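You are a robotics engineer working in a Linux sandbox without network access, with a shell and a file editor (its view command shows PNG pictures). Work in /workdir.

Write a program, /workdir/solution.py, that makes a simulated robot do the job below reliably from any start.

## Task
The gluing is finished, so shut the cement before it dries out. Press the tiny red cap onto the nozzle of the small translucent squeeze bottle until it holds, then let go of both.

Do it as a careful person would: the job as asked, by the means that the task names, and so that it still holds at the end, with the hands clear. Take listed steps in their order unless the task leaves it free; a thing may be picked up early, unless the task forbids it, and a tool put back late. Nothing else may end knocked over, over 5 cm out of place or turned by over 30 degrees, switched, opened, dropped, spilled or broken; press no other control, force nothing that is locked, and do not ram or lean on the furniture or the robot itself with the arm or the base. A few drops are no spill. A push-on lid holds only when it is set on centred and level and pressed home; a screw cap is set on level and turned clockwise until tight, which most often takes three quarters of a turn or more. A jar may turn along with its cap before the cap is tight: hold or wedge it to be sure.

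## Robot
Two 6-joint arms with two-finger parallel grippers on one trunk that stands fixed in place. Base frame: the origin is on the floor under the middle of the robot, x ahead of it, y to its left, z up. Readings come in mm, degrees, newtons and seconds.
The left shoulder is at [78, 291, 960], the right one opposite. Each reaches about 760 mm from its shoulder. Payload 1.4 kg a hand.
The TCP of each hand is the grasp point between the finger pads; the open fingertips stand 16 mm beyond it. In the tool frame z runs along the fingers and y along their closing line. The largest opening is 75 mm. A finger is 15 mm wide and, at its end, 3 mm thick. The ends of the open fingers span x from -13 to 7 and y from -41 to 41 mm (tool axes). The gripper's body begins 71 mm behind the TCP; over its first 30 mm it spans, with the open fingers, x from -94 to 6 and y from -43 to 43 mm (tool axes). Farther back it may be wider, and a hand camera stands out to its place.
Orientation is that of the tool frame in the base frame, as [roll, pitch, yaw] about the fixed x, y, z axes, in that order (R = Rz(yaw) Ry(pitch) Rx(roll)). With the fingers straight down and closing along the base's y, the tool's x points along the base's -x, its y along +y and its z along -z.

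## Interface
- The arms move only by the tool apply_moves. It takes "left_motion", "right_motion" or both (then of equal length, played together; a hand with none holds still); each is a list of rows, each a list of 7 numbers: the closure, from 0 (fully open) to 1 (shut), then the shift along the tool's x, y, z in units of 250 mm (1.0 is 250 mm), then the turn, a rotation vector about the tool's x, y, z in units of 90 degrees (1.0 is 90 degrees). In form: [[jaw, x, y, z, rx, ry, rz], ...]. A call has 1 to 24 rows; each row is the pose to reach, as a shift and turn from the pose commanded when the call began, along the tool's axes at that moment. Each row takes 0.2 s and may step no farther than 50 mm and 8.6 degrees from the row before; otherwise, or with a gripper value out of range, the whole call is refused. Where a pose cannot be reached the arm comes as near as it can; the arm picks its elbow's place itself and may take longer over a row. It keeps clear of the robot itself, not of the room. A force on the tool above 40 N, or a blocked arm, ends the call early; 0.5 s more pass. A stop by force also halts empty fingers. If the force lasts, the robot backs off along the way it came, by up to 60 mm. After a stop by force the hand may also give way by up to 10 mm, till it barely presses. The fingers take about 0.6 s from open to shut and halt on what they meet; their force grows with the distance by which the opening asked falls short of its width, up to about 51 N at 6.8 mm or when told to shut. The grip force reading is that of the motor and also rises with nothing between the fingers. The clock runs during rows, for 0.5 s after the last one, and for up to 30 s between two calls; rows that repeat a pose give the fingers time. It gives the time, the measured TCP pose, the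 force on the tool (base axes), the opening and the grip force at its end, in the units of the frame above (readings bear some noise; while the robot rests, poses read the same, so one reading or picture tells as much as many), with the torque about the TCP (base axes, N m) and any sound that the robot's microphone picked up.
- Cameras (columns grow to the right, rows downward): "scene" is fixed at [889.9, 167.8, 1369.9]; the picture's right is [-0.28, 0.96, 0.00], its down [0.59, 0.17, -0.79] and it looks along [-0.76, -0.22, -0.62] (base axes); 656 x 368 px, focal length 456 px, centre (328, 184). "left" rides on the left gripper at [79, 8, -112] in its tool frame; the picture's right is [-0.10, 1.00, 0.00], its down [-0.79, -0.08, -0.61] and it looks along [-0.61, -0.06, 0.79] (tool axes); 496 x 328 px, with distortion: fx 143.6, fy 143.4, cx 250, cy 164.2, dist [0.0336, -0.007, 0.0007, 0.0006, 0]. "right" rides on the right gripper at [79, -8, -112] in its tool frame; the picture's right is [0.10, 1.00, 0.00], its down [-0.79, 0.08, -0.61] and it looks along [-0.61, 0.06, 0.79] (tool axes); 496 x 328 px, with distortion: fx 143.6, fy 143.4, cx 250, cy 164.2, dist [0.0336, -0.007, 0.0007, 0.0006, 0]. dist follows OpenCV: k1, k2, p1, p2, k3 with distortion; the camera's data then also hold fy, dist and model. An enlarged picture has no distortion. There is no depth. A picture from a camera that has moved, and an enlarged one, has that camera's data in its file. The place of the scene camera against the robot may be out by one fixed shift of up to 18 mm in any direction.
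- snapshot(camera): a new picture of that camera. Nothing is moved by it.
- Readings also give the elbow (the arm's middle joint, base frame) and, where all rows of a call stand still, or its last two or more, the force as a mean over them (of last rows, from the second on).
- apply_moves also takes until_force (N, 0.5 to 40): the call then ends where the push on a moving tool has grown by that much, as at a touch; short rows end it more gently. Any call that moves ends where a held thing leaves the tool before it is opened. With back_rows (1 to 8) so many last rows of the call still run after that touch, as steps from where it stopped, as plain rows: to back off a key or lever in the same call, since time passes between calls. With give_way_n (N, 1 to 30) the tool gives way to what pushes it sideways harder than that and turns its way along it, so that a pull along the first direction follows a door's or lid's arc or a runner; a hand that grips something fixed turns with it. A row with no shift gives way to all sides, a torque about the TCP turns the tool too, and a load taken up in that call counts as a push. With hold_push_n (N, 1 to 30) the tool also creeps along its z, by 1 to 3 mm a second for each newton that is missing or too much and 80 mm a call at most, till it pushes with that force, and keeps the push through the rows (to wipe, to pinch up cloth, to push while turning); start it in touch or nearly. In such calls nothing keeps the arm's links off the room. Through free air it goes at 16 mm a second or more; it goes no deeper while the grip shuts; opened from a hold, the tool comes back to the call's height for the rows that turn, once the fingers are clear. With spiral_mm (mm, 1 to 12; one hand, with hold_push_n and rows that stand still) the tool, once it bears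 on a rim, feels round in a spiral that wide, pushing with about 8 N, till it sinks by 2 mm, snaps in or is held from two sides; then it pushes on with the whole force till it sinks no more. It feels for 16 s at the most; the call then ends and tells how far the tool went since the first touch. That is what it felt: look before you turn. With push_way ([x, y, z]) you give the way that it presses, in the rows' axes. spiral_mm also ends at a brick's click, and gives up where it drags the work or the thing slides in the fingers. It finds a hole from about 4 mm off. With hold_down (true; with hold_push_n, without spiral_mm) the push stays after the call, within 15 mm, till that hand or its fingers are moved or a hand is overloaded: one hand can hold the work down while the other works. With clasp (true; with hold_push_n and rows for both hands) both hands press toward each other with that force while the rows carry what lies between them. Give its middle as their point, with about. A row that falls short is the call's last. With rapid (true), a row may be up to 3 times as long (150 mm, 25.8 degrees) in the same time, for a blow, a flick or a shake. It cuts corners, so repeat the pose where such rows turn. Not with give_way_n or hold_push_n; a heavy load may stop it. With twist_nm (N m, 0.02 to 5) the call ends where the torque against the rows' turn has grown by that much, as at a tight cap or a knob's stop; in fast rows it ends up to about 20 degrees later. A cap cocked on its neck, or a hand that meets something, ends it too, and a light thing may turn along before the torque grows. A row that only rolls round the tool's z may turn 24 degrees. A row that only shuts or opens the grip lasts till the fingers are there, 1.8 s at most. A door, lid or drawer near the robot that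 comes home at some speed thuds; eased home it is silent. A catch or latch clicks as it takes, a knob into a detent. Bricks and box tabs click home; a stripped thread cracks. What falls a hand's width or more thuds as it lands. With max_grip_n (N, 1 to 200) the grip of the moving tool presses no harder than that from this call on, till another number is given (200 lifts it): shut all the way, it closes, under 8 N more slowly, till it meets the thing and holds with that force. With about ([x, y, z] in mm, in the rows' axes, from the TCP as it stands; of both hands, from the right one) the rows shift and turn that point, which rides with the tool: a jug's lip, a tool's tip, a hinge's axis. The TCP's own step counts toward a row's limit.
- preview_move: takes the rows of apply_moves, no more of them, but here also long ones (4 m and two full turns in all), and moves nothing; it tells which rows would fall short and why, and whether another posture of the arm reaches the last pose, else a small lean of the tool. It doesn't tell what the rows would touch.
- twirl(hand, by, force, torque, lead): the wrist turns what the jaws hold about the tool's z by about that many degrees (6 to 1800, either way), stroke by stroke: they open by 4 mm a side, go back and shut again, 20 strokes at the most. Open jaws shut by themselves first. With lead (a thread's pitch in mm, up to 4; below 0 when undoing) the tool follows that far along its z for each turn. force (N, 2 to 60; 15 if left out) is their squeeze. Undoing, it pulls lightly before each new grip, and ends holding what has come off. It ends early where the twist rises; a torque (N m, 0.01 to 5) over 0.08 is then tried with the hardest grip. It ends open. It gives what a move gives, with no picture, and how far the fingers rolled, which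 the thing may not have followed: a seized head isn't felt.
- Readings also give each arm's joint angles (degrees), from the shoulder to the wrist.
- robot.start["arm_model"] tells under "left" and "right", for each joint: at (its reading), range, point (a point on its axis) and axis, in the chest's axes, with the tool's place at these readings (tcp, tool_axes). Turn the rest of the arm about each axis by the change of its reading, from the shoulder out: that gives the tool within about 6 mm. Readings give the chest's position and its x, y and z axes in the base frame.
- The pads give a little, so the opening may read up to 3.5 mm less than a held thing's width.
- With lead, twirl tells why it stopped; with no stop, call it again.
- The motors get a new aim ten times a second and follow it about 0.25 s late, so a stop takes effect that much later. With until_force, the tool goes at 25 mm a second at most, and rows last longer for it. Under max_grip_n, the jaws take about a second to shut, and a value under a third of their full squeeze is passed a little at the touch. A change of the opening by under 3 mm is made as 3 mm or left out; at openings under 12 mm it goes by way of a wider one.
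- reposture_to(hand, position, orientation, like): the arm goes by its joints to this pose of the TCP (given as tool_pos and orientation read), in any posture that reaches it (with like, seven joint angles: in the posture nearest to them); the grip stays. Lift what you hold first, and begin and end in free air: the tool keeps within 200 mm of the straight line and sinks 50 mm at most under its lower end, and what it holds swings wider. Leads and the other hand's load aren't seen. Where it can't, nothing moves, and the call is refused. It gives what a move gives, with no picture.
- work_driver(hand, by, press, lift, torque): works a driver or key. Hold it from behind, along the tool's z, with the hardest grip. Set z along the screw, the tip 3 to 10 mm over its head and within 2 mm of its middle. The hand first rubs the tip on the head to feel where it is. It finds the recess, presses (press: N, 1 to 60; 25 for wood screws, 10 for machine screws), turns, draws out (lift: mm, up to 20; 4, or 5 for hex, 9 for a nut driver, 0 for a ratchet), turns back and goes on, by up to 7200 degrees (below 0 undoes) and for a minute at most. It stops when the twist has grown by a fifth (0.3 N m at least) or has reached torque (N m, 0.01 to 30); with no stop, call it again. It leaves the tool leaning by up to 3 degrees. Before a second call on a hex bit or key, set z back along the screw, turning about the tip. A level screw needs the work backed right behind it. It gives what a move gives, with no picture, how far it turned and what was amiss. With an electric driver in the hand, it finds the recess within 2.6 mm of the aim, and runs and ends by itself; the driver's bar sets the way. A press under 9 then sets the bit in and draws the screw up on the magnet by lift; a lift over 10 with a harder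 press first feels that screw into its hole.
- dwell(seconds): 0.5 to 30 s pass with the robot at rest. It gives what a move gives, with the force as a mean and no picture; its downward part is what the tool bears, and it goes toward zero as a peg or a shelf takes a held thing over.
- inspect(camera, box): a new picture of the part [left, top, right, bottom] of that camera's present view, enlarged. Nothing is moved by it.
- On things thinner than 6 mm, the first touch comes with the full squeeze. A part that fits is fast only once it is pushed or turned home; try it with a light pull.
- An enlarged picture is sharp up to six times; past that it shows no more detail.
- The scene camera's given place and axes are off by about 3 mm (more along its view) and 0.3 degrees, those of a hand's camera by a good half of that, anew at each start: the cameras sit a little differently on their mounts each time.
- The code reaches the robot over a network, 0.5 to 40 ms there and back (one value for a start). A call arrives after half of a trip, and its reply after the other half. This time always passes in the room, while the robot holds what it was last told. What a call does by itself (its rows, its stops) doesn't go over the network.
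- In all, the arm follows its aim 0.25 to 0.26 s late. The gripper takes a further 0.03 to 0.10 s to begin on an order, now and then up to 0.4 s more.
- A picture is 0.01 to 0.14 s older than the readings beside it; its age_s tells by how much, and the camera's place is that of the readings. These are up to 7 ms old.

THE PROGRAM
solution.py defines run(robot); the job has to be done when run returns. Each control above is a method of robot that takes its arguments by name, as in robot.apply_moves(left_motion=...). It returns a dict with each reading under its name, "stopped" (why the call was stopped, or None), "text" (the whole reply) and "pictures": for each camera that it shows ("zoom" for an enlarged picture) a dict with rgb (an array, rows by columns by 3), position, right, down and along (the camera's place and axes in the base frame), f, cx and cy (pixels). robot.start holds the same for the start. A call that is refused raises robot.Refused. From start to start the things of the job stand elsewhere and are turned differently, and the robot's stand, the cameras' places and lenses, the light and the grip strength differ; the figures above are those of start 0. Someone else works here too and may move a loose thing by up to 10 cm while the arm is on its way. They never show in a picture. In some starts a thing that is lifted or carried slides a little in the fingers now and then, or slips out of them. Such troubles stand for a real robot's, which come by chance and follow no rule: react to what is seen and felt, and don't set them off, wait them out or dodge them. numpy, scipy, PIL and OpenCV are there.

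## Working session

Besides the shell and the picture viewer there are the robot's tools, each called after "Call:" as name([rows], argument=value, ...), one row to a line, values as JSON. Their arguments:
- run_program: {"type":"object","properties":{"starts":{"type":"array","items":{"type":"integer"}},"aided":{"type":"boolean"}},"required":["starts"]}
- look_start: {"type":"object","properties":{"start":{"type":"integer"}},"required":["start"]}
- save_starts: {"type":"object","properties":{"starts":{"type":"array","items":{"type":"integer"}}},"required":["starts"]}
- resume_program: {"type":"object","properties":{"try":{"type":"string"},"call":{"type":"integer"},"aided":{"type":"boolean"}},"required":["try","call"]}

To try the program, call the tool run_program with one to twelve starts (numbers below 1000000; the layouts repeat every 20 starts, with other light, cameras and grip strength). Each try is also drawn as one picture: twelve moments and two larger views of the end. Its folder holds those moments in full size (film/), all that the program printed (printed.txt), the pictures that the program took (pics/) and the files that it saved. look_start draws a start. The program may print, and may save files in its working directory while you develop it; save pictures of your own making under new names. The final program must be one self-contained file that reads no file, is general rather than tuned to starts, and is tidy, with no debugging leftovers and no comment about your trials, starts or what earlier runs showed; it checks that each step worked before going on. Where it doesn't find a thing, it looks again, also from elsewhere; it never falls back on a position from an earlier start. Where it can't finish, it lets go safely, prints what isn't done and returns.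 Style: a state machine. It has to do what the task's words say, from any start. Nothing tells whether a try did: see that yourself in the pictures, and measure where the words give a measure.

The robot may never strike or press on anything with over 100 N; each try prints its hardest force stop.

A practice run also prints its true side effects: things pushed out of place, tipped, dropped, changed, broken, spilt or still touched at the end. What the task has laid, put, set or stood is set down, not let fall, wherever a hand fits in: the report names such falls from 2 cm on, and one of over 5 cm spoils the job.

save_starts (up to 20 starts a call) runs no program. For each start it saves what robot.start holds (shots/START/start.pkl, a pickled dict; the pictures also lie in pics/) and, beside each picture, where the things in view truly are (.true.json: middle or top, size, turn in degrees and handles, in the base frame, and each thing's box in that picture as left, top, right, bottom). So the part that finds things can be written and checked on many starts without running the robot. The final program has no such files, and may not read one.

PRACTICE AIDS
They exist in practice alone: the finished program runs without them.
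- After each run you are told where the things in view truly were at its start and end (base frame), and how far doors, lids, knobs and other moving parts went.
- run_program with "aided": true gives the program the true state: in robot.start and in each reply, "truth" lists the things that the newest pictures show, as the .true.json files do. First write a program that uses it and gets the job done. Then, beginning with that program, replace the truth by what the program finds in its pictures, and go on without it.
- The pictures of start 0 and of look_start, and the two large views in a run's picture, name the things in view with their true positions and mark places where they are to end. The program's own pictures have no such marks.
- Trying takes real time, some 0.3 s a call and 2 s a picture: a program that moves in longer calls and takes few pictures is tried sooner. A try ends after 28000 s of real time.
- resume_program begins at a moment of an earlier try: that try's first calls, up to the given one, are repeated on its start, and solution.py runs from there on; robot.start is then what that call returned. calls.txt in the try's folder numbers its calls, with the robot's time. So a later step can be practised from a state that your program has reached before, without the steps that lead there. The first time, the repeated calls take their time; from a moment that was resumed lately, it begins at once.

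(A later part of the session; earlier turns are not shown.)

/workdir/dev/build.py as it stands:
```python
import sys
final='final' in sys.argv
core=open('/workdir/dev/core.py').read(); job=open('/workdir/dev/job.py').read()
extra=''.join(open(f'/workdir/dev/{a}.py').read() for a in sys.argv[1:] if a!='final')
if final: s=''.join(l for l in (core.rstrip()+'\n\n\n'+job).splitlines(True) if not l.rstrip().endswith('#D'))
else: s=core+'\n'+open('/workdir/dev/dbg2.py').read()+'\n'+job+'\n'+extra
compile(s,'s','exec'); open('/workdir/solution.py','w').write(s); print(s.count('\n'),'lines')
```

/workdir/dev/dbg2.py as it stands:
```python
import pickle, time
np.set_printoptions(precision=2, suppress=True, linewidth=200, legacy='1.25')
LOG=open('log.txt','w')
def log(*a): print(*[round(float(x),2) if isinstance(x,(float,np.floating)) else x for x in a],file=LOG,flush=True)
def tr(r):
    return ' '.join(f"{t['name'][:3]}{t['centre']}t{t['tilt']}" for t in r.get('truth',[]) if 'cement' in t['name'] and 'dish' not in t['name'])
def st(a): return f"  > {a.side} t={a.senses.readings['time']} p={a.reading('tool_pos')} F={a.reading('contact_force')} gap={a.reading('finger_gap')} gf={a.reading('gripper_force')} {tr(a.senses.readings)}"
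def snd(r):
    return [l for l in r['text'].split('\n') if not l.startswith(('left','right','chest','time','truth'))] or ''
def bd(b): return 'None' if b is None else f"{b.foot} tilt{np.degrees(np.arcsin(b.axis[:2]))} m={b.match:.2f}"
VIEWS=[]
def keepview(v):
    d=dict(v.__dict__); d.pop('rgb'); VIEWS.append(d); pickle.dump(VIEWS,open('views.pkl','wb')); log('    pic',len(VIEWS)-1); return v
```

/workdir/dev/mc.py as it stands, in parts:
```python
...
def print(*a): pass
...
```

```bash
cd /workdir; sed -n 680,990p solution.py
```

```text
        cap = fit_resting_cap(view, middle, guess.axis, slack)
        if cap.match < 0.85:
            axes = UP, -UP, *map(lying_axis, range(0, 360, 30))
            cap = max(cap, *(fit_resting_cap(view, middle, axis, slack) for axis in axes), key=lambda fit: fit.match)
        if cap.match > least_match and abs(view.depth(cap.middle) / view.depth(middle) - 1) < 0.2:
            return cap
    return None


def pinned_to_bore(view, bottle, **options):
    """The bottle fitted again with its tip on the nozzle's dark bore, if that shows."""
    bore, contrast = find_bore(view, bottle.top, bottle.axis, 1.8)
    return fit_bottle(view, bottle, (1, 0.7), pin=bore, **options) if contrast > 0.12 else bottle


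def measure_bottle(camera, guess, within, least_match=0.55):
    """The bottle within so many mm of guess, from an enlarged picture; None if there is none."""
    view = camera.zoom(guess.middle + 4 * UP, 2 * within + 90)
    if view is None:
        return None
    spot = spot_outline(view, guess, within, rough=True)
    bottle = fit_bottle(view, spot, range_sd=15)
    if spot.match < 0.45 or bottle.match < least_match or angle_between(bottle.axis, UP) > 12:
        return None
    return pinned_to_bore(view, bottle)


def track_bottle(view, bottle, bare):
    """The bottle in a close view of its head, where it may have shifted a little, and how well it shows."""
    upright = dict(roll_sd=0.001, pitch_sd=0.001, range_sd=0.05)
    spot = spot_outline(view, bottle, 8)
    bottle = fit_bottle(view, spot, (1.2, 0.8, 0.5), **upright)
    return pinned_to_bore(view, bottle, **upright) if bare else bottle, spot.match


def seated(bottle):
    """The cap as it sits on that bottle."""
    return Body(CAP, bottle.top - SEAT_DEPTH * bottle.axis, bottle.axis)


def shows_capped(camera, guess):
    """Whether that camera shows the cap down on the nozzle of the bottle that stands near guess."""
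    bottle = measure_bottle(camera, guess, 35)
    cap = bottle and measure_cap(camera, seated(bottle), 10)
    if cap is None or not standing(cap):
        return False
    view, home = camera.last, seated(bottle).foot
    return np.linalg.norm(view.at_depth(view.project(cap.foot), home) - home) < 3.5


def on_table(body, eye=None):
    """The body at rest on the table: straight below where it was seen, or along the sight from eye."""
    z, axis = (TABLE_Z, UP) if standing(body) else (TABLE_Z + CAP[-1, 1], -UP)
    if lying(body):
        z, axis = TABLE_Z + LYING_HEIGHT, lying_axis(heading_of(-body.axis))
    foot = body.foot if eye is None else eye + (body.foot - eye) * (z - eye[2]) / (body.foot[2] - eye[2])
    return Body(body.profile, [foot[0], foot[1], z], axis, body.match)


def room_from_bottle(bottle, centres, radii):
    """The least distance between some balls and the bottle."""
    if bottle is None:
        return np.inf
    off = centres - bottle.foot
    r, z = np.hypot(off[:, 0], off[:, 1]), off[:, 2]
    return min((np.hypot(np.maximum(r - radius, 0), np.maximum(z - height, 0)) - radii).min()
               for radius, height in ((21, 54), (10, 70), (4, BOTTLE_HEIGHT)))


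def room_from_tray(tray, centres, radii):
    """The least distance between some balls and the tray."""
    if tray is None:
        return np.inf
    aside = np.maximum([-cv2.pointPolygonTest(tray, (float(x), float(y)), True) for x, y in centres[:, :2]], 0)
    return (np.hypot(aside, np.maximum(centres[:, 2] - TABLE_Z - RIM_HEIGHT, 0)) - radii).min()


def grasp_point(cap, R):
    """The TCP's place for taking a standing cap just above its flare, or a fallen one with its mouth left free."""
    if standing(cap):
        return cap.foot + 3.8 * cap.axis - unit(R[:, 2] * [1, 1, 0]) - R @ CORNER
    lower, upper = sorted((R @ CORNER, R @ FAR_CORNER), key=lambda corner: corner[2])
    return cap.foot + 6.5 * cap.axis - 1.5 * unit((upper - lower) * [1, 1, 0]) - 2.9 * UP - lower


def above(arm, p):
    """The place at travelling height from which the tool slants down to p."""
    return p + (TRAVEL_Z - p[2]) * (UP - 0.3 * heading_vector(arm.bearing(p)))


def strain(q):
    """A cost for joint angles that stretch the arm out, or for a pose that has none."""
    return 12 if q is None else max(50 - q[2], 0) / 4


class Job:
    """The states of the job. Each does one step, checks it and returns the next state, or raises a Setback."""

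    def __init__(self, robot):
        self.scene = Camera(robot, "scene")
        self.senses = Senses(robot.start)
        self.arms = [Arm(robot, self.senses, side) for side in ("right", "left")]
        self.worker, self.watcher = self.arms
        self.cap = self.bottle = None       # where they rest
        self.first_place = None             # where the cap was first found
        self.tray = None                    # its outline
        self.heading = self.lean = None     # how the worker takes the cap
        self.held = None                    # the cap in the worker's tool axes
        self.seen = self.watched = None     # the bottle as the worker's and the watcher's camera place it
        self.hover = None                   # the worker's joint angles over the nozzle, while the cap is down on it
        self.height = None                  # how high the cap hovers over the nozzle
        self.patience = 0                   # how many more setbacks the present hold is worth
        self.done = False
        self.calibrated, self.grasps_tried, self.watches = set(), [], 0

    # Finding the things.

    def park(self, arm):
        q = arm.need(arm.points[0] + [200, 0, 80], hand_axes(0, 0), arm.home)
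        if abs(q - arm.aim).max() > 1:
            arm.rise(TRAVEL_Z)
            arm.move(q)

    def travel(self, arm, p, R):
        """Goes up and over to a high pose, by way of the parking place if the hand would dip near the bottle."""
        arm.rise(TRAVEL_Z)
        q = arm.reaches(p, R)
        q = arm.need(p, R) if q is None else q
        if min(room_from_bottle(self.bottle, *arm.balls(at)) for at in np.linspace(arm.aim, q, 12)) < 15:
            self.park(arm)
        arm.move(q)

    def overlook(self, arm, point):
        """Turns the hand's camera on a point of the table from some way off."""
        heading = arm.bearing(point)
        distance = np.clip(np.linalg.norm((point - arm.points[0])[:2]) - 170, 230, 480)
        p = arm.points[0] * [1, 1, 0] + distance * heading_vector(heading) + (TRAVEL_Z + 20) * UP
        self.travel(arm, p, hand_axes(heading, 20))

    def lookouts(self):
        """Cameras to search with, each brought into place when its turn comes."""
        self.park(self.watcher)
        if self.held:
            self.worker.rise(TRAVEL_Z)
            yield self.scene
        self.park(self.worker)
        yield self.scene
        for ahead, aside in ((80, 50), (-80, -50), (150, -100), (0, 180)):
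            for arm, side in zip(self.arms, (-1, 1)):
                self.overlook(arm, WORK_AREA + [ahead, side * aside, 0])
                yield from (self.scene, arm.camera)
                self.park(arm)

    def find_bottle(self, camera, view):
        for foot, _ in spot_bottles(view, WORK_AREA, 350, 4)[:3]:
            bottle = measure_bottle(camera, Body(BOTTLE, foot), 25, least_match=0.7)
            if bottle:
                return on_table(bottle, view.position if camera is self.scene else None)
        return None

    def find_cap(self, camera, view):
        if self.bottle and shows_capped(camera, self.bottle):
            return seated(self.bottle)
        middles = red_patches(view, lambda pixel: view.at_height(pixel, TABLE_Z + 6))
        middles = [p for p in middles if abs(p - WORK_AREA).max() < 350]
        for middle in sorted(middles, key=lambda p: np.linalg.norm(p - WORK_AREA))[:5]:
            cap = measure_cap(camera, Body(CAP, middle - 6 * UP), 15, least_match=0.8)
            if cap:
                return on_table(cap, view.position if camera is self.scene else None)
        return None

    def survey(self):
        """Finds the bottle, and the cap unless it is in the hand, with one camera after another."""
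        self.bottle = self.seen = self.watched = None
        for camera in self.lookouts():
            view = camera.look()
            self.tray = spot_tray(view) if camera is self.scene else self.tray
            self.bottle = self.bottle or self.find_bottle(camera, view)
            if self.bottle and self.held:
                return self.carry
            self.cap = self.cap or (None if self.held else self.find_cap(camera, view))
            if self.bottle and self.cap:
                self.first_place = self.cap.foot if self.first_place is None else self.first_place
                self.done = self.senses.snap and on_nozzle(self.cap)
                return self.retire if self.done else self.plan
        print("The", "cap" if self.bottle else "bottle", "can't be found.")
        return self.give_up

    # Picking up the cap.

    def room_for(self, centres, radii):
        return min(room_from_bottle(self.bottle, centres, radii), room_from_tray(self.tray, centres, radii))

    def room_at(self, arm, p, R):
        """How much room the hand has on its way down to that pose; None if there is none or it is out of reach."""
        top = above(arm, p)
        way = np.vstack([p, p + 15 * UP, np.linspace(p + 30 * UP, top, 4)])
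        room = min(self.room_for(at + HAND[:, :3] @ R.T, HAND[:, 3]) for at in way)
        if room > -3 and all(arm.reaches(at, R) is not None for at in (p + 30 * UP, p, top)):
            return room
        return None

    def clearance(self, arm, cap, R):
        """How much room the hand and its camera's sight of the cap have for that grasp; None if there is none."""
        p = grasp_point(cap, R)
        room = self.room_at(arm, p, R)
        sight = np.linspace(p + R @ arm.camera.position, cap.middle, 30)
        clear = np.inf if on_nozzle(cap) else 2.5 * self.room_for(sight, 3)
        return min(room, clear) if room is not None and clear > -3 else None

    def grasps(self, arm):
        """Headings and leans with which that hand might take the cap, and what each costs."""
        if not standing(self.cap):
            # Only the outermost leans leave the hand enough turn to right the cap. Other grasps lay it better.
            if lying(self.cap):
                ways = {0: (46, 52), 180: (-30,), 90: (), 270: ()}
            else:
                ways = dict.fromkeys(range(0, 360, 20), (46, 52, -30))
            for (way, best), lean in itertools.product(ways.items(), (-30, -16, 0, 20, 34, 46, 52)):
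                detour = 0 if lean in best else 20 if best else 25
                yield heading_of(-self.cap.axis) + way, lean, abs(lean - 25) / 10 + detour
            return
        # The arm sags more than it reads, so it may have to reach higher and farther than the nozzle.
        # A grasp that can't reach the nozzle still serves to bring the cap nearer to the other arm.
        bearing = arm.bearing(self.bottle.foot)
        beyond = self.bottle.top + 45 * UP + 15 * heading_vector(bearing)
        for lean in (22, 28, 34, 38, 42, 46, 49, 52):
            R = hand_axes(bearing, lean)
            cost = abs(lean - 35) / 5 + strain(arm.reaches(beyond, R))
            cost += 30 if arm.reaches(self.bottle.top + 25 * UP, R) is None else 0
            for swing in range(-70, 71, 10):
                yield arm.bearing(self.cap.foot) + swing, lean, cost + abs(swing) / 12

    def plan(self):
        """Chooses an arm and a grasp that clear the bottle, see the cap, and reach it and the nozzle with ease."""
        options = []
        for index, arm in enumerate(self.arms):
            for heading, lean, cost in self.grasps(arm):
                R = hand_axes(heading, lean)
                room = self.clearance(arm, self.cap, R)
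                if room is not None:
                    cost += 2 * index + strain(arm.reaches(grasp_point(self.cap, R) + 30 * UP, R))
                    cost += max(22 - room, 0) ** 2 / 30
                    cost += 5 * sum(tried[0] == index and abs(tried[1] - lean) < 8 for tried in self.grasps_tried)
                    options.append((cost, index, heading, lean))
        if not options or len(self.grasps_tried) > MOST_SETBACKS:
            print("No grasp is left that would bring the cap to the nozzle.")
            return self.give_up
        _, index, self.heading, self.lean = min(options)
        self.grasps_tried.append((index, self.lean))
        self.worker, self.watcher = self.arms[index], self.arms[1 - index]
        return self.approach

    def calibrate(self, arm):
        """Finds where the hand's camera truly sits, from where the open fingertips show in it."""
        p, R = arm.pose()
        offset = spot_fingers(arm.camera.zoom(p + R @ CORNER, 75), p, R)
        if offset is not None:
            arm.camera.position = arm.camera.position - offset
            self.calibrated.add(arm.side)

    def sight_cap(self, guess, within):
        """The cap as the worker's camera places it, provided that it still rests about as guess has it."""
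        cap = measure_cap(self.worker.camera, guess, within)
        if cap is None:
            self.cap = None
            raise Setback("the cap isn't where it was")
        if angle_between(cap.axis, guess.axis) > 22 or np.linalg.norm((cap.foot - guess.foot)[:2]) > 40:
            self.cap = on_table(cap)
            raise Setback("the cap rests otherwise than it seemed")
        return cap

    def approach(self):
        """Goes to above the cap, and makes sure that neither it nor the bottle has been moved meanwhile."""
        arm = self.worker
        self.watcher.gap, arm.gap = 0, OPENING
        self.park(self.watcher)
        self.overlook(arm, self.cap.foot)
        if arm.side not in self.calibrated:
            self.calibrate(arm)
        R = hand_axes(self.heading, self.lean)
        self.travel(arm, above(arm, grasp_point(self.cap, R)), R)
        cap = self.sight_cap(self.cap, 35)
        bottle = self.find_bottle(self.scene, self.scene.look())
        if bottle and np.linalg.norm(bottle.foot - self.bottle.foot) > 25:
            self.bottle = bottle
            return self.plan
        self.cap = self.cap.moved(cap.middle - self.cap.middle)
        return self.grasp

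    def grasp(self):
        arm, R = self.worker, hand_axes(self.heading, self.lean)
        cap, self.cap = self.cap, None
        arm.grip(22)
        arm.glide(grasp_point(cap, R) + 32 * UP, R)
        cap = self.sight_cap(cap, 20)
        by_ends = abs(cap.axis @ R[:, 1]) > 0.7
        if not by_ends:
            R = turn_between(R[:, 1], unit(R[:, 1] - cap.axis * (cap.axis @ R[:, 1]))) @ R
        if lying(cap) and self.clearance(arm, on_table(cap), R) is None:
            self.cap = on_table(cap)
            raise Setback("the hand has no room at the cap as it lies")
        for attempt in range(9):
            arm.settle(grasp_point(cap, R) + (0 if attempt else 14) * UP, R)
            cap = self.sight_cap(cap, 12)
            p, R_now = arm.pose()
            error = (grasp_point(cap, R_now) - p) @ np.c_[heading_vector(self.heading), R_now[:, 1], UP]
            if (abs(error) < np.array([1.8, 1.3, 0.9 if standing(cap) else 1.4]) * (1 + 0.1 * attempt)).all():
                break
        else:
            raise Setback("the fingers don't come to rest round the cap")
```

```bash
cd /workdir; sed -n 990,1290p solution.py
```

```text
            raise Setback("the fingers don't come to rest round the cap")
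        self.held = cap.moved(-R_now.T @ p, R_now.T)
        self.patience, self.senses.snap = 3 if standing(cap) else 0, False
        arm.grip(HOLD_GAP + 5 * by_ends)
        arm.rise(p[2] + 25)
        if not standing(cap):
            return self.put_down
        self.check_hold()
        return self.carry

    def holding(self):
        gap, force = self.worker.reading("finger_gap"), self.worker.reading("gripper_force")
        return self.held is not None and gap > 4 and force > 1

    def held_cap(self):
        return self.held.moved(*self.worker.pose())

    def check_hold(self, view=None):
        """Measures how the cap sits in the fingers now, since it may have slid.

        Its pitch doesn't show from here, and against a red ground the last measure has to stand."""
        if not self.holding():
            raise Setback("the cap isn't in the fingers")
        p, R = self.worker.pose()
        view = view or self.worker.camera.zoom(self.held_cap().middle, 45)
        cap = fit_held_cap(view, spot_held_cap(view, self.held_cap(), 7))
        held = cap.moved(-R.T @ p, R.T)
        if cap.match > 0.43:
            self.held = held
        elif np.mean(view.redness() > 0.45) < 0.06:
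            self.patience -= 1
            raise Setback("it is unclear how the cap sits in the fingers")

    # Bringing it over the nozzle.

    def capping_pose(self, bottle, height, most_tilt):
        """The hand's pose that holds the cap so high over the nozzle, tilted only as far as that eases the reach."""
        mouth = bottle.top + height * bottle.axis
        R = hand_axes(self.worker.bearing(self.bottle.foot), self.lean)
        R = turn_between(R @ self.held.axis, bottle.axis) @ R
        options = []
        for tilt in range(most_tilt + 1):
            leaning = turn(-R[:, 1] * np.radians(tilt)) @ R
            q = self.worker.reaches(mouth - leaning @ self.held.foot, leaning)
            if q is not None:
                options.append((strain(q) + 0.8 * tilt, mouth - leaning @ self.held.foot, leaning))
        if not options:
            self.patience = 0
            raise Setback("the cap can't be brought to the nozzle as it sits in the fingers")
        return min(options, key=lambda option: option[0])[1:]

    def sight_bottle(self, guess, within):
        self.seen = measure_bottle(self.worker.camera, guess, within)
        if self.seen is None:
            raise Setback("the bottle isn't where it was")

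    def carry(self):
        arm = self.worker
        if self.patience <= 0:
            return self.put_down
        self.park(self.watcher)
        p, R = self.capping_pose(self.bottle, 25, 12)
        self.travel(arm, p + (TRAVEL_Z + 10 - p[2]) * (UP - 0.5 * heading_vector(arm.bearing(p))), R)
        self.check_hold()
        self.sight_bottle(self.bottle, 45)
        arm.glide(*self.capping_pose(self.seen, 26, 12))
        self.sight_bottle(self.seen, 15)
        self.bottle = on_table(self.seen)
        return self.watch

    def viewpoints(self):
        """Joint angles from which the other hand's camera sees the nozzle from the side, the best first."""
        arm, sign = self.watcher, 1 if self.watcher.side == "left" else -1
        centres, radii = self.worker.balls(self.worker.aim)
        sights = (23, 85), (23, 100), (23, 70), (17, 85), (30, 85), (17, 100), (17, 70), (23, 56), (30, 65), (17, 56)
        for distance, (elevation, stereo) in itertools.product((215, 265, 320), sights):
            azimuth = self.worker.bearing(self.bottle.foot) + 180 - sign * stereo
            eye = self.bottle.top + distance * unit(heading_vector(azimuth) + np.tan(np.radians(elevation)) * UP)
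            for askew, lean in ((38, 32), (38, 45), (28, 58), (40, 58), (50, 32), (-38, 32), (-38, 45)):
                R = hand_axes(azimuth + 180 + sign * askew, lean)
                q = arm.reaches(eye - R @ arm.camera.position, R)
                if q is None:
                    continue
                way = [arm.balls(step) for step in np.linspace(arm.aim, q, 16)]
                apart = min((np.linalg.norm(c[:, None] - centres, axis=-1) - r[:, None] - radii).min() for c, r in way)
                room = min(room_from_bottle(self.bottle, *balls) for balls in way)
                if apart > 25 and room > 30:
                    yield q
                    break

    def watch(self):
        """Brings the other hand's camera to where the nozzle shows against a ground that isn't red."""
        self.watches += 1
        for q in itertools.islice(self.viewpoints(), (self.watches - 1) % 3, None):
            self.watcher.move(q)
            self.watched = measure_bottle(self.watcher.camera, self.bottle, 40)
            if self.watched:
                view = self.watcher.camera.last
                across = unit(np.cross(UP, self.watched.top - view.position))
                around = [self.watched.top + x * across + z * UP for x in range(-9, 10, 2) for z in range(-6, 15, 2)]
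                if np.mean(sample(view.redness(), view.project(around)) > 0.45) < 0.03:
                    return self.align
            else:
                self.sight_bottle(self.seen, 15)
        raise Setback("the other hand gets no clear view of the nozzle")

    def offset(self):
        """From the nozzle's tip to the cap's mouth, as the two hands' cameras see it together.

        The view from the side also tells the held cap's pitch."""
        views = [arm.camera.zoom(bottle.top - 3 * UP, 62)
                 for arm, bottle in ((self.worker, self.seen), (self.watcher, self.watched))]
        bottles, shown = zip(*(track_bottle(view, bottle, self.hover is None) if view else (None, 0)
                               for view, bottle in zip(views, (self.seen, self.watched))))
        if min(shown) < 0.28 or max(shown) < 0.48:
            raise Setback("the nozzle is lost from sight")
        self.seen, self.watched = bottles
        self.check_hold(views[0])
        to_watcher = turn_between(self.seen.axis, self.watched.axis)
        spot = spot_held_cap(views[1], self.held_cap().moved(-self.seen.top).moved(self.watched.top, to_watcher), 13)
        from_side = fit_cap(views[1], spot, (5, 3, 2, 2), roll_sd=0.15, pitch_sd=0.001, range_sd=0.1, below=FREE_HEIGHT)
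        if from_side.match < 0.4:
            raise Setback("the cap doesn't show from the side")
        self.held.axis = self.worker.pose()[1].T @ to_watcher.T @ from_side.axis
        rows, values = [], []
        for view, bottle, cap in zip(views, bottles, (self.held_cap(), from_side)):
            level = turn_between(bottle.axis, UP)
            sight = level @ unit(cap.foot - view.position)
            across = unit(np.cross(UP, sight))
            rows += [across, 0.3 * np.cross(sight, across)]
            values += list(rows[-2:] @ level @ (view.at_depth(view.project(cap.foot), bottle.top) - bottle.top))
        offset = np.linalg.lstsq(np.array(rows), np.array(values), rcond=None)[0]
        return offset

    def levers(self):
        """How the cap's mouth moves (mm) for a degree of each joint."""
        p, R, points, axes = self.worker.chain(self.worker.angles())
        return np.radians(np.cross(axes, p + R @ self.held.foot - points))

    def align(self):
        """Brings the cap, upright, to where the shoulder joint alone will lower it onto the nozzle."""
        arm = self.worker
        p, R = self.capping_pose(self.seen, 13, 3)
        arm.settle(p, R)
        self.sight_bottle(self.seen, 15)
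        for attempt in range(14):
            offset = self.offset()
            slope = self.levers()[1] / self.levers()[1, 2] - UP
            inward = -0.5 * heading_vector(arm.bearing(p))
            error = (offset - inward - (offset[2] + 1) * slope)[:2]
            tilt = angle_between(self.held_cap().axis, self.seen.axis)
            self.height = offset[2]
            if np.linalg.norm(error) < 0.8 + 0.06 * attempt and 2 < self.height < 8.5 and tilt < 4.5 + 0.1 * attempt:
                return self.insert
            mouth = self.held_cap().foot - offset + inward + (HOVER + 1) * slope + HOVER * UP
            upright = self.capping_pose(self.seen, HOVER, 3)[1]
            if tilt > 4 or angle_between(upright @ self.held.axis, R @ self.held.axis) > 2:
                R = upright
            arm.settle(mouth - R @ self.held.foot, R)
        raise Setback("the cap doesn't come to rest over the nozzle")

    # Pressing it on.

    def swing_shoulder(self, start, degrees):
        """Turns the shoulder joint alone, to so many degrees below the angles start."""
        goal = start + degrees * SHOULDER
        self.worker.play([*np.linspace(self.worker.aim, goal, 13)[1:], goal, goal])

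    def insert(self):
        arm = self.worker
        self.hover = arm.aim
        lag = arm.angles()[1] - arm.aim[1]
        self.swing_shoulder(self.hover, 1.2 + lag + (self.height + SEAT_DEPTH) / -self.levers()[1, 2])
        offset = self.offset()
        if not self.senses.snap and (offset[2] > -2.5 or np.linalg.norm(offset[:2]) > 2):
            raise Setback("the cap didn't slide onto the nozzle")
        return self.press

    def press(self):
        """Presses and relaxes, harder each time, till the cap snaps. Each joint gives what a straight push takes."""
        arm, rest = self.worker, self.worker.aim
        per_newton = np.degrees(np.degrees(self.levers()) @ -UP / 1000 / STIFFNESS)
        for force in (7, 10, 13, 16):
            arm.play([rest + per_newton * force * share for share in eased(10) + [1] + eased(10)[::-1] + [0]])
            if self.senses.snap:
                return self.release
        raise Setback("the cap didn't snap on")

    def withdraw(self):
        """Takes the cap off the nozzle again. If the bottle comes along, the cap holds after all."""
        down, hover, self.hover = self.worker.aim, self.hover, None
        self.swing_shoulder(hover, -2.0)
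        bottle = measure_bottle(self.watcher.camera, self.watched, 25)
        if bottle is None:
            raise Setback("the bottle isn't where it was")
        if bottle.top[2] > self.watched.top[2] + 5:
            self.senses.snap = True
            self.swing_shoulder(down, 0)
            return self.release
        self.watched = bottle
        return self.align if self.patience > 0 else self.put_down

    def release(self):
        """Opens the fingers and lifts them off the way they came."""
        arm, hover = self.worker, self.hover
        arm.grip(22 if hover is None and not self.senses.snap else 40)
        self.held = self.hover = None
        if hover is not None:
            arm.move(hover)
        arm.rise(TABLE_Z + BOTTLE_HEIGHT + 50)
        return self.verify

    def verify(self):
        """The job is done if the cap has snapped home and has stayed there with the fingers open."""
        looks = (self.watcher.camera, self.watched), (self.worker.camera, self.seen)
        self.done = self.senses.snap and any(guess and shows_capped(camera, guess) for camera, guess in looks)
        return self.retire if self.done else self.survey

    def retire(self):
        self.park(self.watcher)
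        self.park(self.worker)
        return None

    # Getting over a setback.

    def recover(self):
        """Goes on from wherever things are now."""
        self.patience -= 1
        if self.done:
            return self.retire
        if self.senses.snap or not self.holding():
            return self.release
        return self.survey if self.hover is None else self.withdraw

    def landings(self):
        """Hand poses that set the held cap down, near the stretch of table that is known to be clear, and their costs.

        It lands mouth down if the hand can turn that far; else it is laid so that a better grasp can follow."""
        upright = np.clip(np.degrees(np.arctan2(-self.held.axis[0], -self.held.axis[2])), -32, 48)
        least_tilt, tilt = (angle_between(hand_axes(0, lean) @ self.held.axis, UP) for lean in (upright, self.lean))
        stands = least_tilt < 28
        stretch = np.linspace(self.first_place, self.bottle.foot if self.bottle else self.first_place, 12)
        for ahead, aside in itertools.product(range(-120, 61, 30), range(-120, 121, 30)):
            spot = WORK_AREA + [ahead, aside, 0 if stands else LYING_HEIGHT]
            astray = np.linalg.norm(stretch - spot, axis=1).min() ** 2 / 1200
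            crowding = max(110 - self.room_for(spot[None], 0), 0) ** 2 / 600
            for swing in range(-120, 121, 20):
                R = hand_axes(self.worker.bearing(spot) + swing, upright if stands or tilt > 125 else self.lean)
                cost = abs(swing) / 30 if stands else abs(heading_of(R @ -self.held.axis)) / 10
                yield cost + astray + crowding, spot - R @ self.held.foot, R

    def can_right(self, cap):
        """Whether a hand would have room for the grasp that rights a cap lying like that."""
        R = hand_axes(heading_of(-cap.axis), 46)
        return any((self.clearance(arm, cap, R) or 0) > 18 for arm in self.arms)

    def put_down(self):
        """Sets the cap on the table, to take it afresh."""
        arm = self.worker
        if not self.holding():
            raise Setback("the cap isn't in the fingers")
        landings = sorted(self.landings(), key=lambda landing: landing[0])
        for choosy, (_, p, R) in itertools.product((True, False), landings):
            if arm.reaches(p - 14 * UP, R) is not None and (self.room_at(arm, p, R) or 0) > 20:
                landed = self.held.moved(p, R)
                if not (choosy and lying(landed)) or self.can_right(landed):
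                    break
        else:
            raise Setback("there is no room to set the cap down")
        self.park(self.watcher)
        self.travel(arm, above(arm, p), R)
        arm.glide(p + 25 * UP, R)
        arm.glide(p - 14 * UP, R, least_rows=16)
        arm.hold_still()
        arm.grip(40)
        self.held = None
        return self.survey

    def give_up(self):
        """Leaves the cap on the table or on the nozzle, whichever it is nearer to."""
        if self.holding() and self.hover is None:
            self.put_down()
        self.release()
        return self.retire


def run(robot):
    job = Job(robot)
    state, setbacks = job.survey, 0
    while state and setbacks < MOST_SETBACKS + 3:
        try:
            state = state()
        except (Setback, robot.Refused, ValueError, cv2.error) as setback:
            print(f"Setback in {state.__name__}: {setback}.")
            setbacks += 1
            state = job.recover if setbacks < MOST_SETBACKS else job.give_up
    print("The cap is pressed onto the bottle." if job.done else "Not done: the cap isn't pressed onto the bottle.")
```

```bash
cd /workdir; grep -n -A3 'offset = np.linalg.lstsq(np.array(rows)' dev/job.py; python3 -m pyflakes solution.py 2>&1 | head; python3 - <<'E'
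import re,collections
s=open('/workdir/solution.py').read()
names=set(re.findall(r'def (\w+)',s))|set(re.findall(r'^([A-Z_]+)\b',s,re.M))|set(re.findall(r'self\.(\w+)',s))
for n in sorted(names):
    c=len(re.findall(r'\b'+n+r'\b',s))
    if c<2: print(n,c)
E
```

```text
509:        offset = np.linalg.lstsq(np.array(rows), np.array(values), rcond=None)[0]
510-        log("   offset", offset, "misfit", (np.array(rows) @ offset - values) / [1, .3, 1, .3])  #D
511-        return offset
512-
python3.13: No module named pyflakes
```

```bash
cd /workdir; cp dev/core.py dev/core_v9.py; cp dev/job.py dev/job_v9.py; python3 - <<'E'
s=open('dev/job.py').read()
old='''        offset = np.linalg.lstsq(np.array(rows), np.array(values), rcond=None)[0]
        log("   offset", offset, "misfit", (np.array(rows) @ offset - values) / [1, .3, 1, .3])  #D
        return offset
'''
new='''        log("   offset", np.linalg.lstsq(np.array(rows), np.array(values), rcond=None)[0])  #D
        return np.linalg.lstsq(np.array(rows), np.array(values), rcond=None)[0]
'''
assert old in s
open('dev/job.py','w').write(s.replace(old,new))
E
python3 dev/build.py final; python3 -c "import ast;ast.parse(open('solution.py').read())"; md5sum solution.py; cp solution.py dev/final_v9.py
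```

```text
1285 lines
9c078112fda620f220920f504a5ca70b  solution.py
```

Call:
run_program(starts=[1000,1001,1002,1003,1004,1005,1006,1007,1008,1009,1010,1011])

```text
start 1000: the program ran to its end; ended at 236 s after 159 calls; force stops 0; side effects: none; picture: runs/055_start1000/film.png
truly, at the start (base frame, mm): squeeze bottle of plastic cement middle [337.0, 43.0, 791.0], turned 175.0 degrees; square yellow-rimmed tray middle [469.0, 346.0, 760.0], turned -42.0 degrees
truly, at the end (base frame, mm): squeeze bottle of plastic cement middle [337.0, 43.0, 791.0], turned 175.0 degrees; red cap of the cement bottle middle [337.0, 43.0, 834.0], turned -144.0 degrees; square yellow-rimmed tray middle [469.0, 346.0, 760.0], turned -42.0 degrees
Setback in carry: the right arm stopped short.
Setback in align: the cap doesn't show from the side.
Setback in align: the cap doesn't show from the side.
The cap is pressed onto the bottle.

start 1001: the program ran to its end; ended at 85 s after 56 calls; force stops 0; side effects: none; picture: runs/055_start1001/film.png
truly, at the start (base frame, mm): squeeze bottle of plastic cement middle [409.0, -22.0, 791.0], turned 127.0 degrees; square yellow-rimmed tray middle [469.0, 346.0, 760.0], turned -42.0 degrees; red cap of the cement bottle middle [573.0, -49.0, 756.0], turned -45.0 degrees
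truly, at the end (base frame, mm): squeeze bottle of plastic cement middle [410.0, -22.0, 791.0], turned 127.0 degrees; square yellow-rimmed tray middle [469.0, 346.0, 760.0], turned -42.0 degrees; red cap of the cement bottle middle [410.0, -22.0, 834.0], turned -35.0 degrees
The cap is pressed onto the bottle.

start 1002: the program ran to its end; ended at 94 s after 63 calls; force stops 0; side effects: none; picture: runs/055_start1002/film.png
truly, at the start (base frame, mm): squeeze bottle of plastic cement middle [475.0, 2.0, 791.0], turned -86.0 degrees; square yellow-rimmed tray middle [469.0, 346.0, 760.0], turned -42.0 degrees; red cap of the cement bottle middle [573.0, -49.0, 756.0], turned -45.0 degrees
truly, at the end (base frame, mm): squeeze bottle of plastic cement middle [477.0, 4.0, 791.0], turned -86.0 degrees; square yellow-rimmed tray middle [469.0, 346.0, 760.0], turned -42.0 degrees; red cap of the cement bottle middle [477.0, 4.0, 834.0], turned -35.0 degrees
truly, parts that move: thumb key of the lighter slides from 0 (shut) to 5 (open) mm: -0 at the start, -0 to -0 on the way, -0 at the end
The cap is pressed onto the bottle.

start 1003: the program ran to its end; ended at 418 s after 270 calls; force stops 0; side effects: none; picture: runs/055_start1003/film.png
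truly, at the start (base frame, mm): squeeze bottle of plastic cement middle [556.0, 19.0, 791.0], turned 150.0 degrees; square yellow-rimmed tray middle [504.0, 381.0, 760.0], turned -42.0 degrees; red cap of the cement bottle middle [608.0, -14.0, 756.0], turned -45.0 degrees
truly, at the end (base frame, mm): squeeze bottle of plastic cement middle [557.0, 16.0, 791.0], turned 150.0 degrees; square yellow-rimmed tray middle [504.0, 381.0, 760.0], turned -42.0 degrees; red cap of the cement bottle middle [557.0, 16.0, 834.0], turned -100.0 degrees
Setback in grasp: a pose is out of the right arm's reach.
Setback in grasp: a pose is out of the right arm's reach.
Setback in grasp: a pose is out of the right arm's reach.
Setback in grasp: the right arm would be too stretched to be steady.
Setback in grasp: a pose is out of the right arm's reach.
Setback in grasp: the right arm would be too stretched to be steady.
Setback in grasp: the right arm would be too stretched to be steady.
Setback in carry: it is unclear how the cap sits in the fingers.
Setback in carry: it is unclear how the cap sits in the fingers.
Setback in grasp: the fingers don't come to rest round the cap.
The cap is pressed onto the bottle.

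start 1004: the program ran to its end; ended at 89 s after 59 calls; force stops 0; side effects: none; picture: runs/055_start1004/film.png
truly, at the start (base frame, mm): squeeze bottle of plastic cement middle [342.0, 26.0, 791.0], turned -171.0 degrees; red cap of the cement bottle middle [537.0, -14.0, 756.0], turned -45.0 degrees; square yellow-rimmed tray middle [433.0, 381.0, 760.0], turned -42.0 degrees
truly, at the end (base frame, mm): squeeze bottle of plastic cement middle [343.0, 26.0, 791.0], turned -171.0 degrees; square yellow-rimmed tray middle [433.0, 381.0, 760.0], turned -42.0 degrees; red cap of the cement bottle middle [343.0, 26.0, 834.0], turned -25.0 degrees
The cap is pressed onto the bottle.

start 1005: the program ran to its end; ended at 101 s after 66 calls; force stops 0; side effects: none; picture: runs/055_start1005/film.png
truly, at the start (base frame, mm): squeeze bottle of plastic cement middle [368.0, 53.0, 791.0], turned -22.0 degrees; square yellow-rimmed tray middle [469.0, 275.0, 760.0], turned -42.0 degrees; red cap of the cement bottle middle [573.0, -120.0, 756.0], turned -45.0 degrees
truly, at the end (base frame, mm): squeeze bottle of plastic cement middle [369.0, 53.0, 791.0], turned -22.0 degrees; red cap of the cement bottle middle [369.0, 53.0, 834.0], turned -15.0 degrees; square yellow-rimmed tray middle [469.0, 275.0, 760.0], turned -42.0 degrees; sponge middle [339.0, 622.0, 769.0]; mobile phone middle [612.0, 429.0, 754.0], turned 23.0 degrees
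The cap is pressed onto the bottle.

start 1006: the program ran to its end; ended at 84 s after 54 calls; force stops 0; side effects: none; picture: runs/055_start1006/film.png
truly, at the start (base frame, mm): squeeze bottle of plastic cement middle [414.0, -19.0, 791.0], turned -83.0 degrees; red cap of the cement bottle middle [537.0, -85.0, 756.0], turned -45.0 degrees; square yellow-rimmed tray middle [433.0, 311.0, 760.0], turned -42.0 degrees
truly, at the end (base frame, mm): squeeze bottle of plastic cement middle [414.0, -19.0, 791.0], turned -83.0 degrees; square yellow-rimmed tray middle [433.0, 311.0, 760.0], turned -42.0 degrees; red cap of the cement bottle middle [414.0, -19.0, 834.0], turned -34.0 degrees; sponge middle [304.0, 658.0, 769.0]; mobile phone middle [577.0, 464.0, 754.0], turned 23.0 degrees
The cap is pressed onto the bottle.

start 1007: the program ran to its end; ended at 82 s after 54 calls; force stops 0; side effects: none; picture: runs/055_start1007/film.png
truly, at the start (base frame, mm): squeeze bottle of plastic cement middle [419.0, 18.0, 791.0], turned 110.0 degrees; red cap of the cement bottle middle [573.0, 21.0, 756.0], turned -45.0 degrees; square yellow-rimmed tray middle [469.0, 417.0, 760.0], turned -42.0 degrees
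truly, at the end (base frame, mm): squeeze bottle of plastic cement middle [420.0, 19.0, 791.0], turned 110.0 degrees; square yellow-rimmed tray middle [469.0, 417.0, 760.0], turned -42.0 degrees; red cap of the cement bottle middle [420.0, 19.0, 834.0], turned -38.0 degrees
The cap is pressed onto the bottle.

start 1008: the program ran to its end; ended at 96 s after 66 calls; force stops 0; side effects: none; picture: runs/055_start1008/film.png
truly, at the start (base frame, mm): squeeze bottle of plastic cement middle [639.0, 30.0, 791.0], turned 175.0 degrees; square yellow-rimmed tray middle [540.0, 346.0, 760.0], turned -42.0 degrees
truly, at the end (base frame, mm): squeeze bottle of plastic cement middle [639.0, 29.0, 791.0], turned 175.0 degrees; square yellow-rimmed tray middle [540.0, 346.0, 760.0], turned -42.0 degrees
truly, parts that move: thumb key of the lighter slides from 0 (shut) to 5 (open) mm: -0 at the start, -0 to -0 on the way, -0 at the end
The cap is pressed onto the bottle.

start 1009: the program ran to its end; ended at 112 s after 69 calls; force stops 0; side effects: none; picture: runs/055_start1009/film.png
truly, at the start (base frame, mm): squeeze bottle of plastic cement middle [613.0, 101.0, 791.0], turned 117.0 degrees; square yellow-rimmed tray middle [504.0, 310.0, 760.0], turned -42.0 degrees; red cap of the cement bottle middle [608.0, -85.0, 756.0], turned -45.0 degrees
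truly, at the end (base frame, mm): squeeze bottle of plastic cement middle [613.0, 101.0, 791.0], turned 117.0 degrees; square yellow-rimmed tray middle [504.0, 310.0, 760.0], turned -42.0 degrees; red cap of the cement bottle middle [613.0, 101.0, 834.0], turned -36.0 degrees; sponge middle [375.0, 658.0, 769.0]
The cap is pressed onto the bottle.

start 1010: the program ran to its end; ended at 91 s after 60 calls; force stops 0; side effects: none; picture: runs/055_start1010/film.png
truly, at the start (base frame, mm): squeeze bottle of plastic cement middle [363.0, 31.0, 791.0], turned -114.0 degrees; square yellow-rimmed tray middle [504.0, 311.0, 760.0], turned -42.0 degrees
truly, at the end (base frame, mm): squeeze bottle of plastic cement middle [363.0, 31.0, 791.0], turned -114.0 degrees; red cap of the cement bottle middle [363.0, 31.0, 834.0], turned -18.0 degrees; square yellow-rimmed tray middle [504.0, 311.0, 760.0], turned -42.0 degrees; sponge middle [375.0, 658.0, 769.0]
The cap is pressed onto the bottle.

start 1011: the program ran to its end; ended at 82 s after 55 calls; force stops 0; side effects: none; picture: runs/055_start1011/film.png
truly, at the start (base frame, mm): squeeze bottle of plastic cement middle [384.0, -9.0, 791.0], turned 61.0 degrees; square yellow-rimmed tray middle [433.0, 311.0, 760.0], turned -42.0 degrees; red cap of the cement bottle middle [537.0, -85.0, 756.0], turned -45.0 degrees
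truly, at the end (base frame, mm): squeeze bottle of plastic cement middle [384.0, -9.0, 791.0], turned 61.0 degrees; square yellow-rimmed tray middle [433.0, 311.0, 760.0], turned -42.0 degrees; red cap of the cement bottle middle [384.0, -9.0, 834.0], turned -33.0 degrees; sponge middle [304.0, 658.0, 769.0]; mobile phone middle [577.0, 464.0, 754.0], turned 23.0 degrees
The cap is pressed onto the bottle.
```

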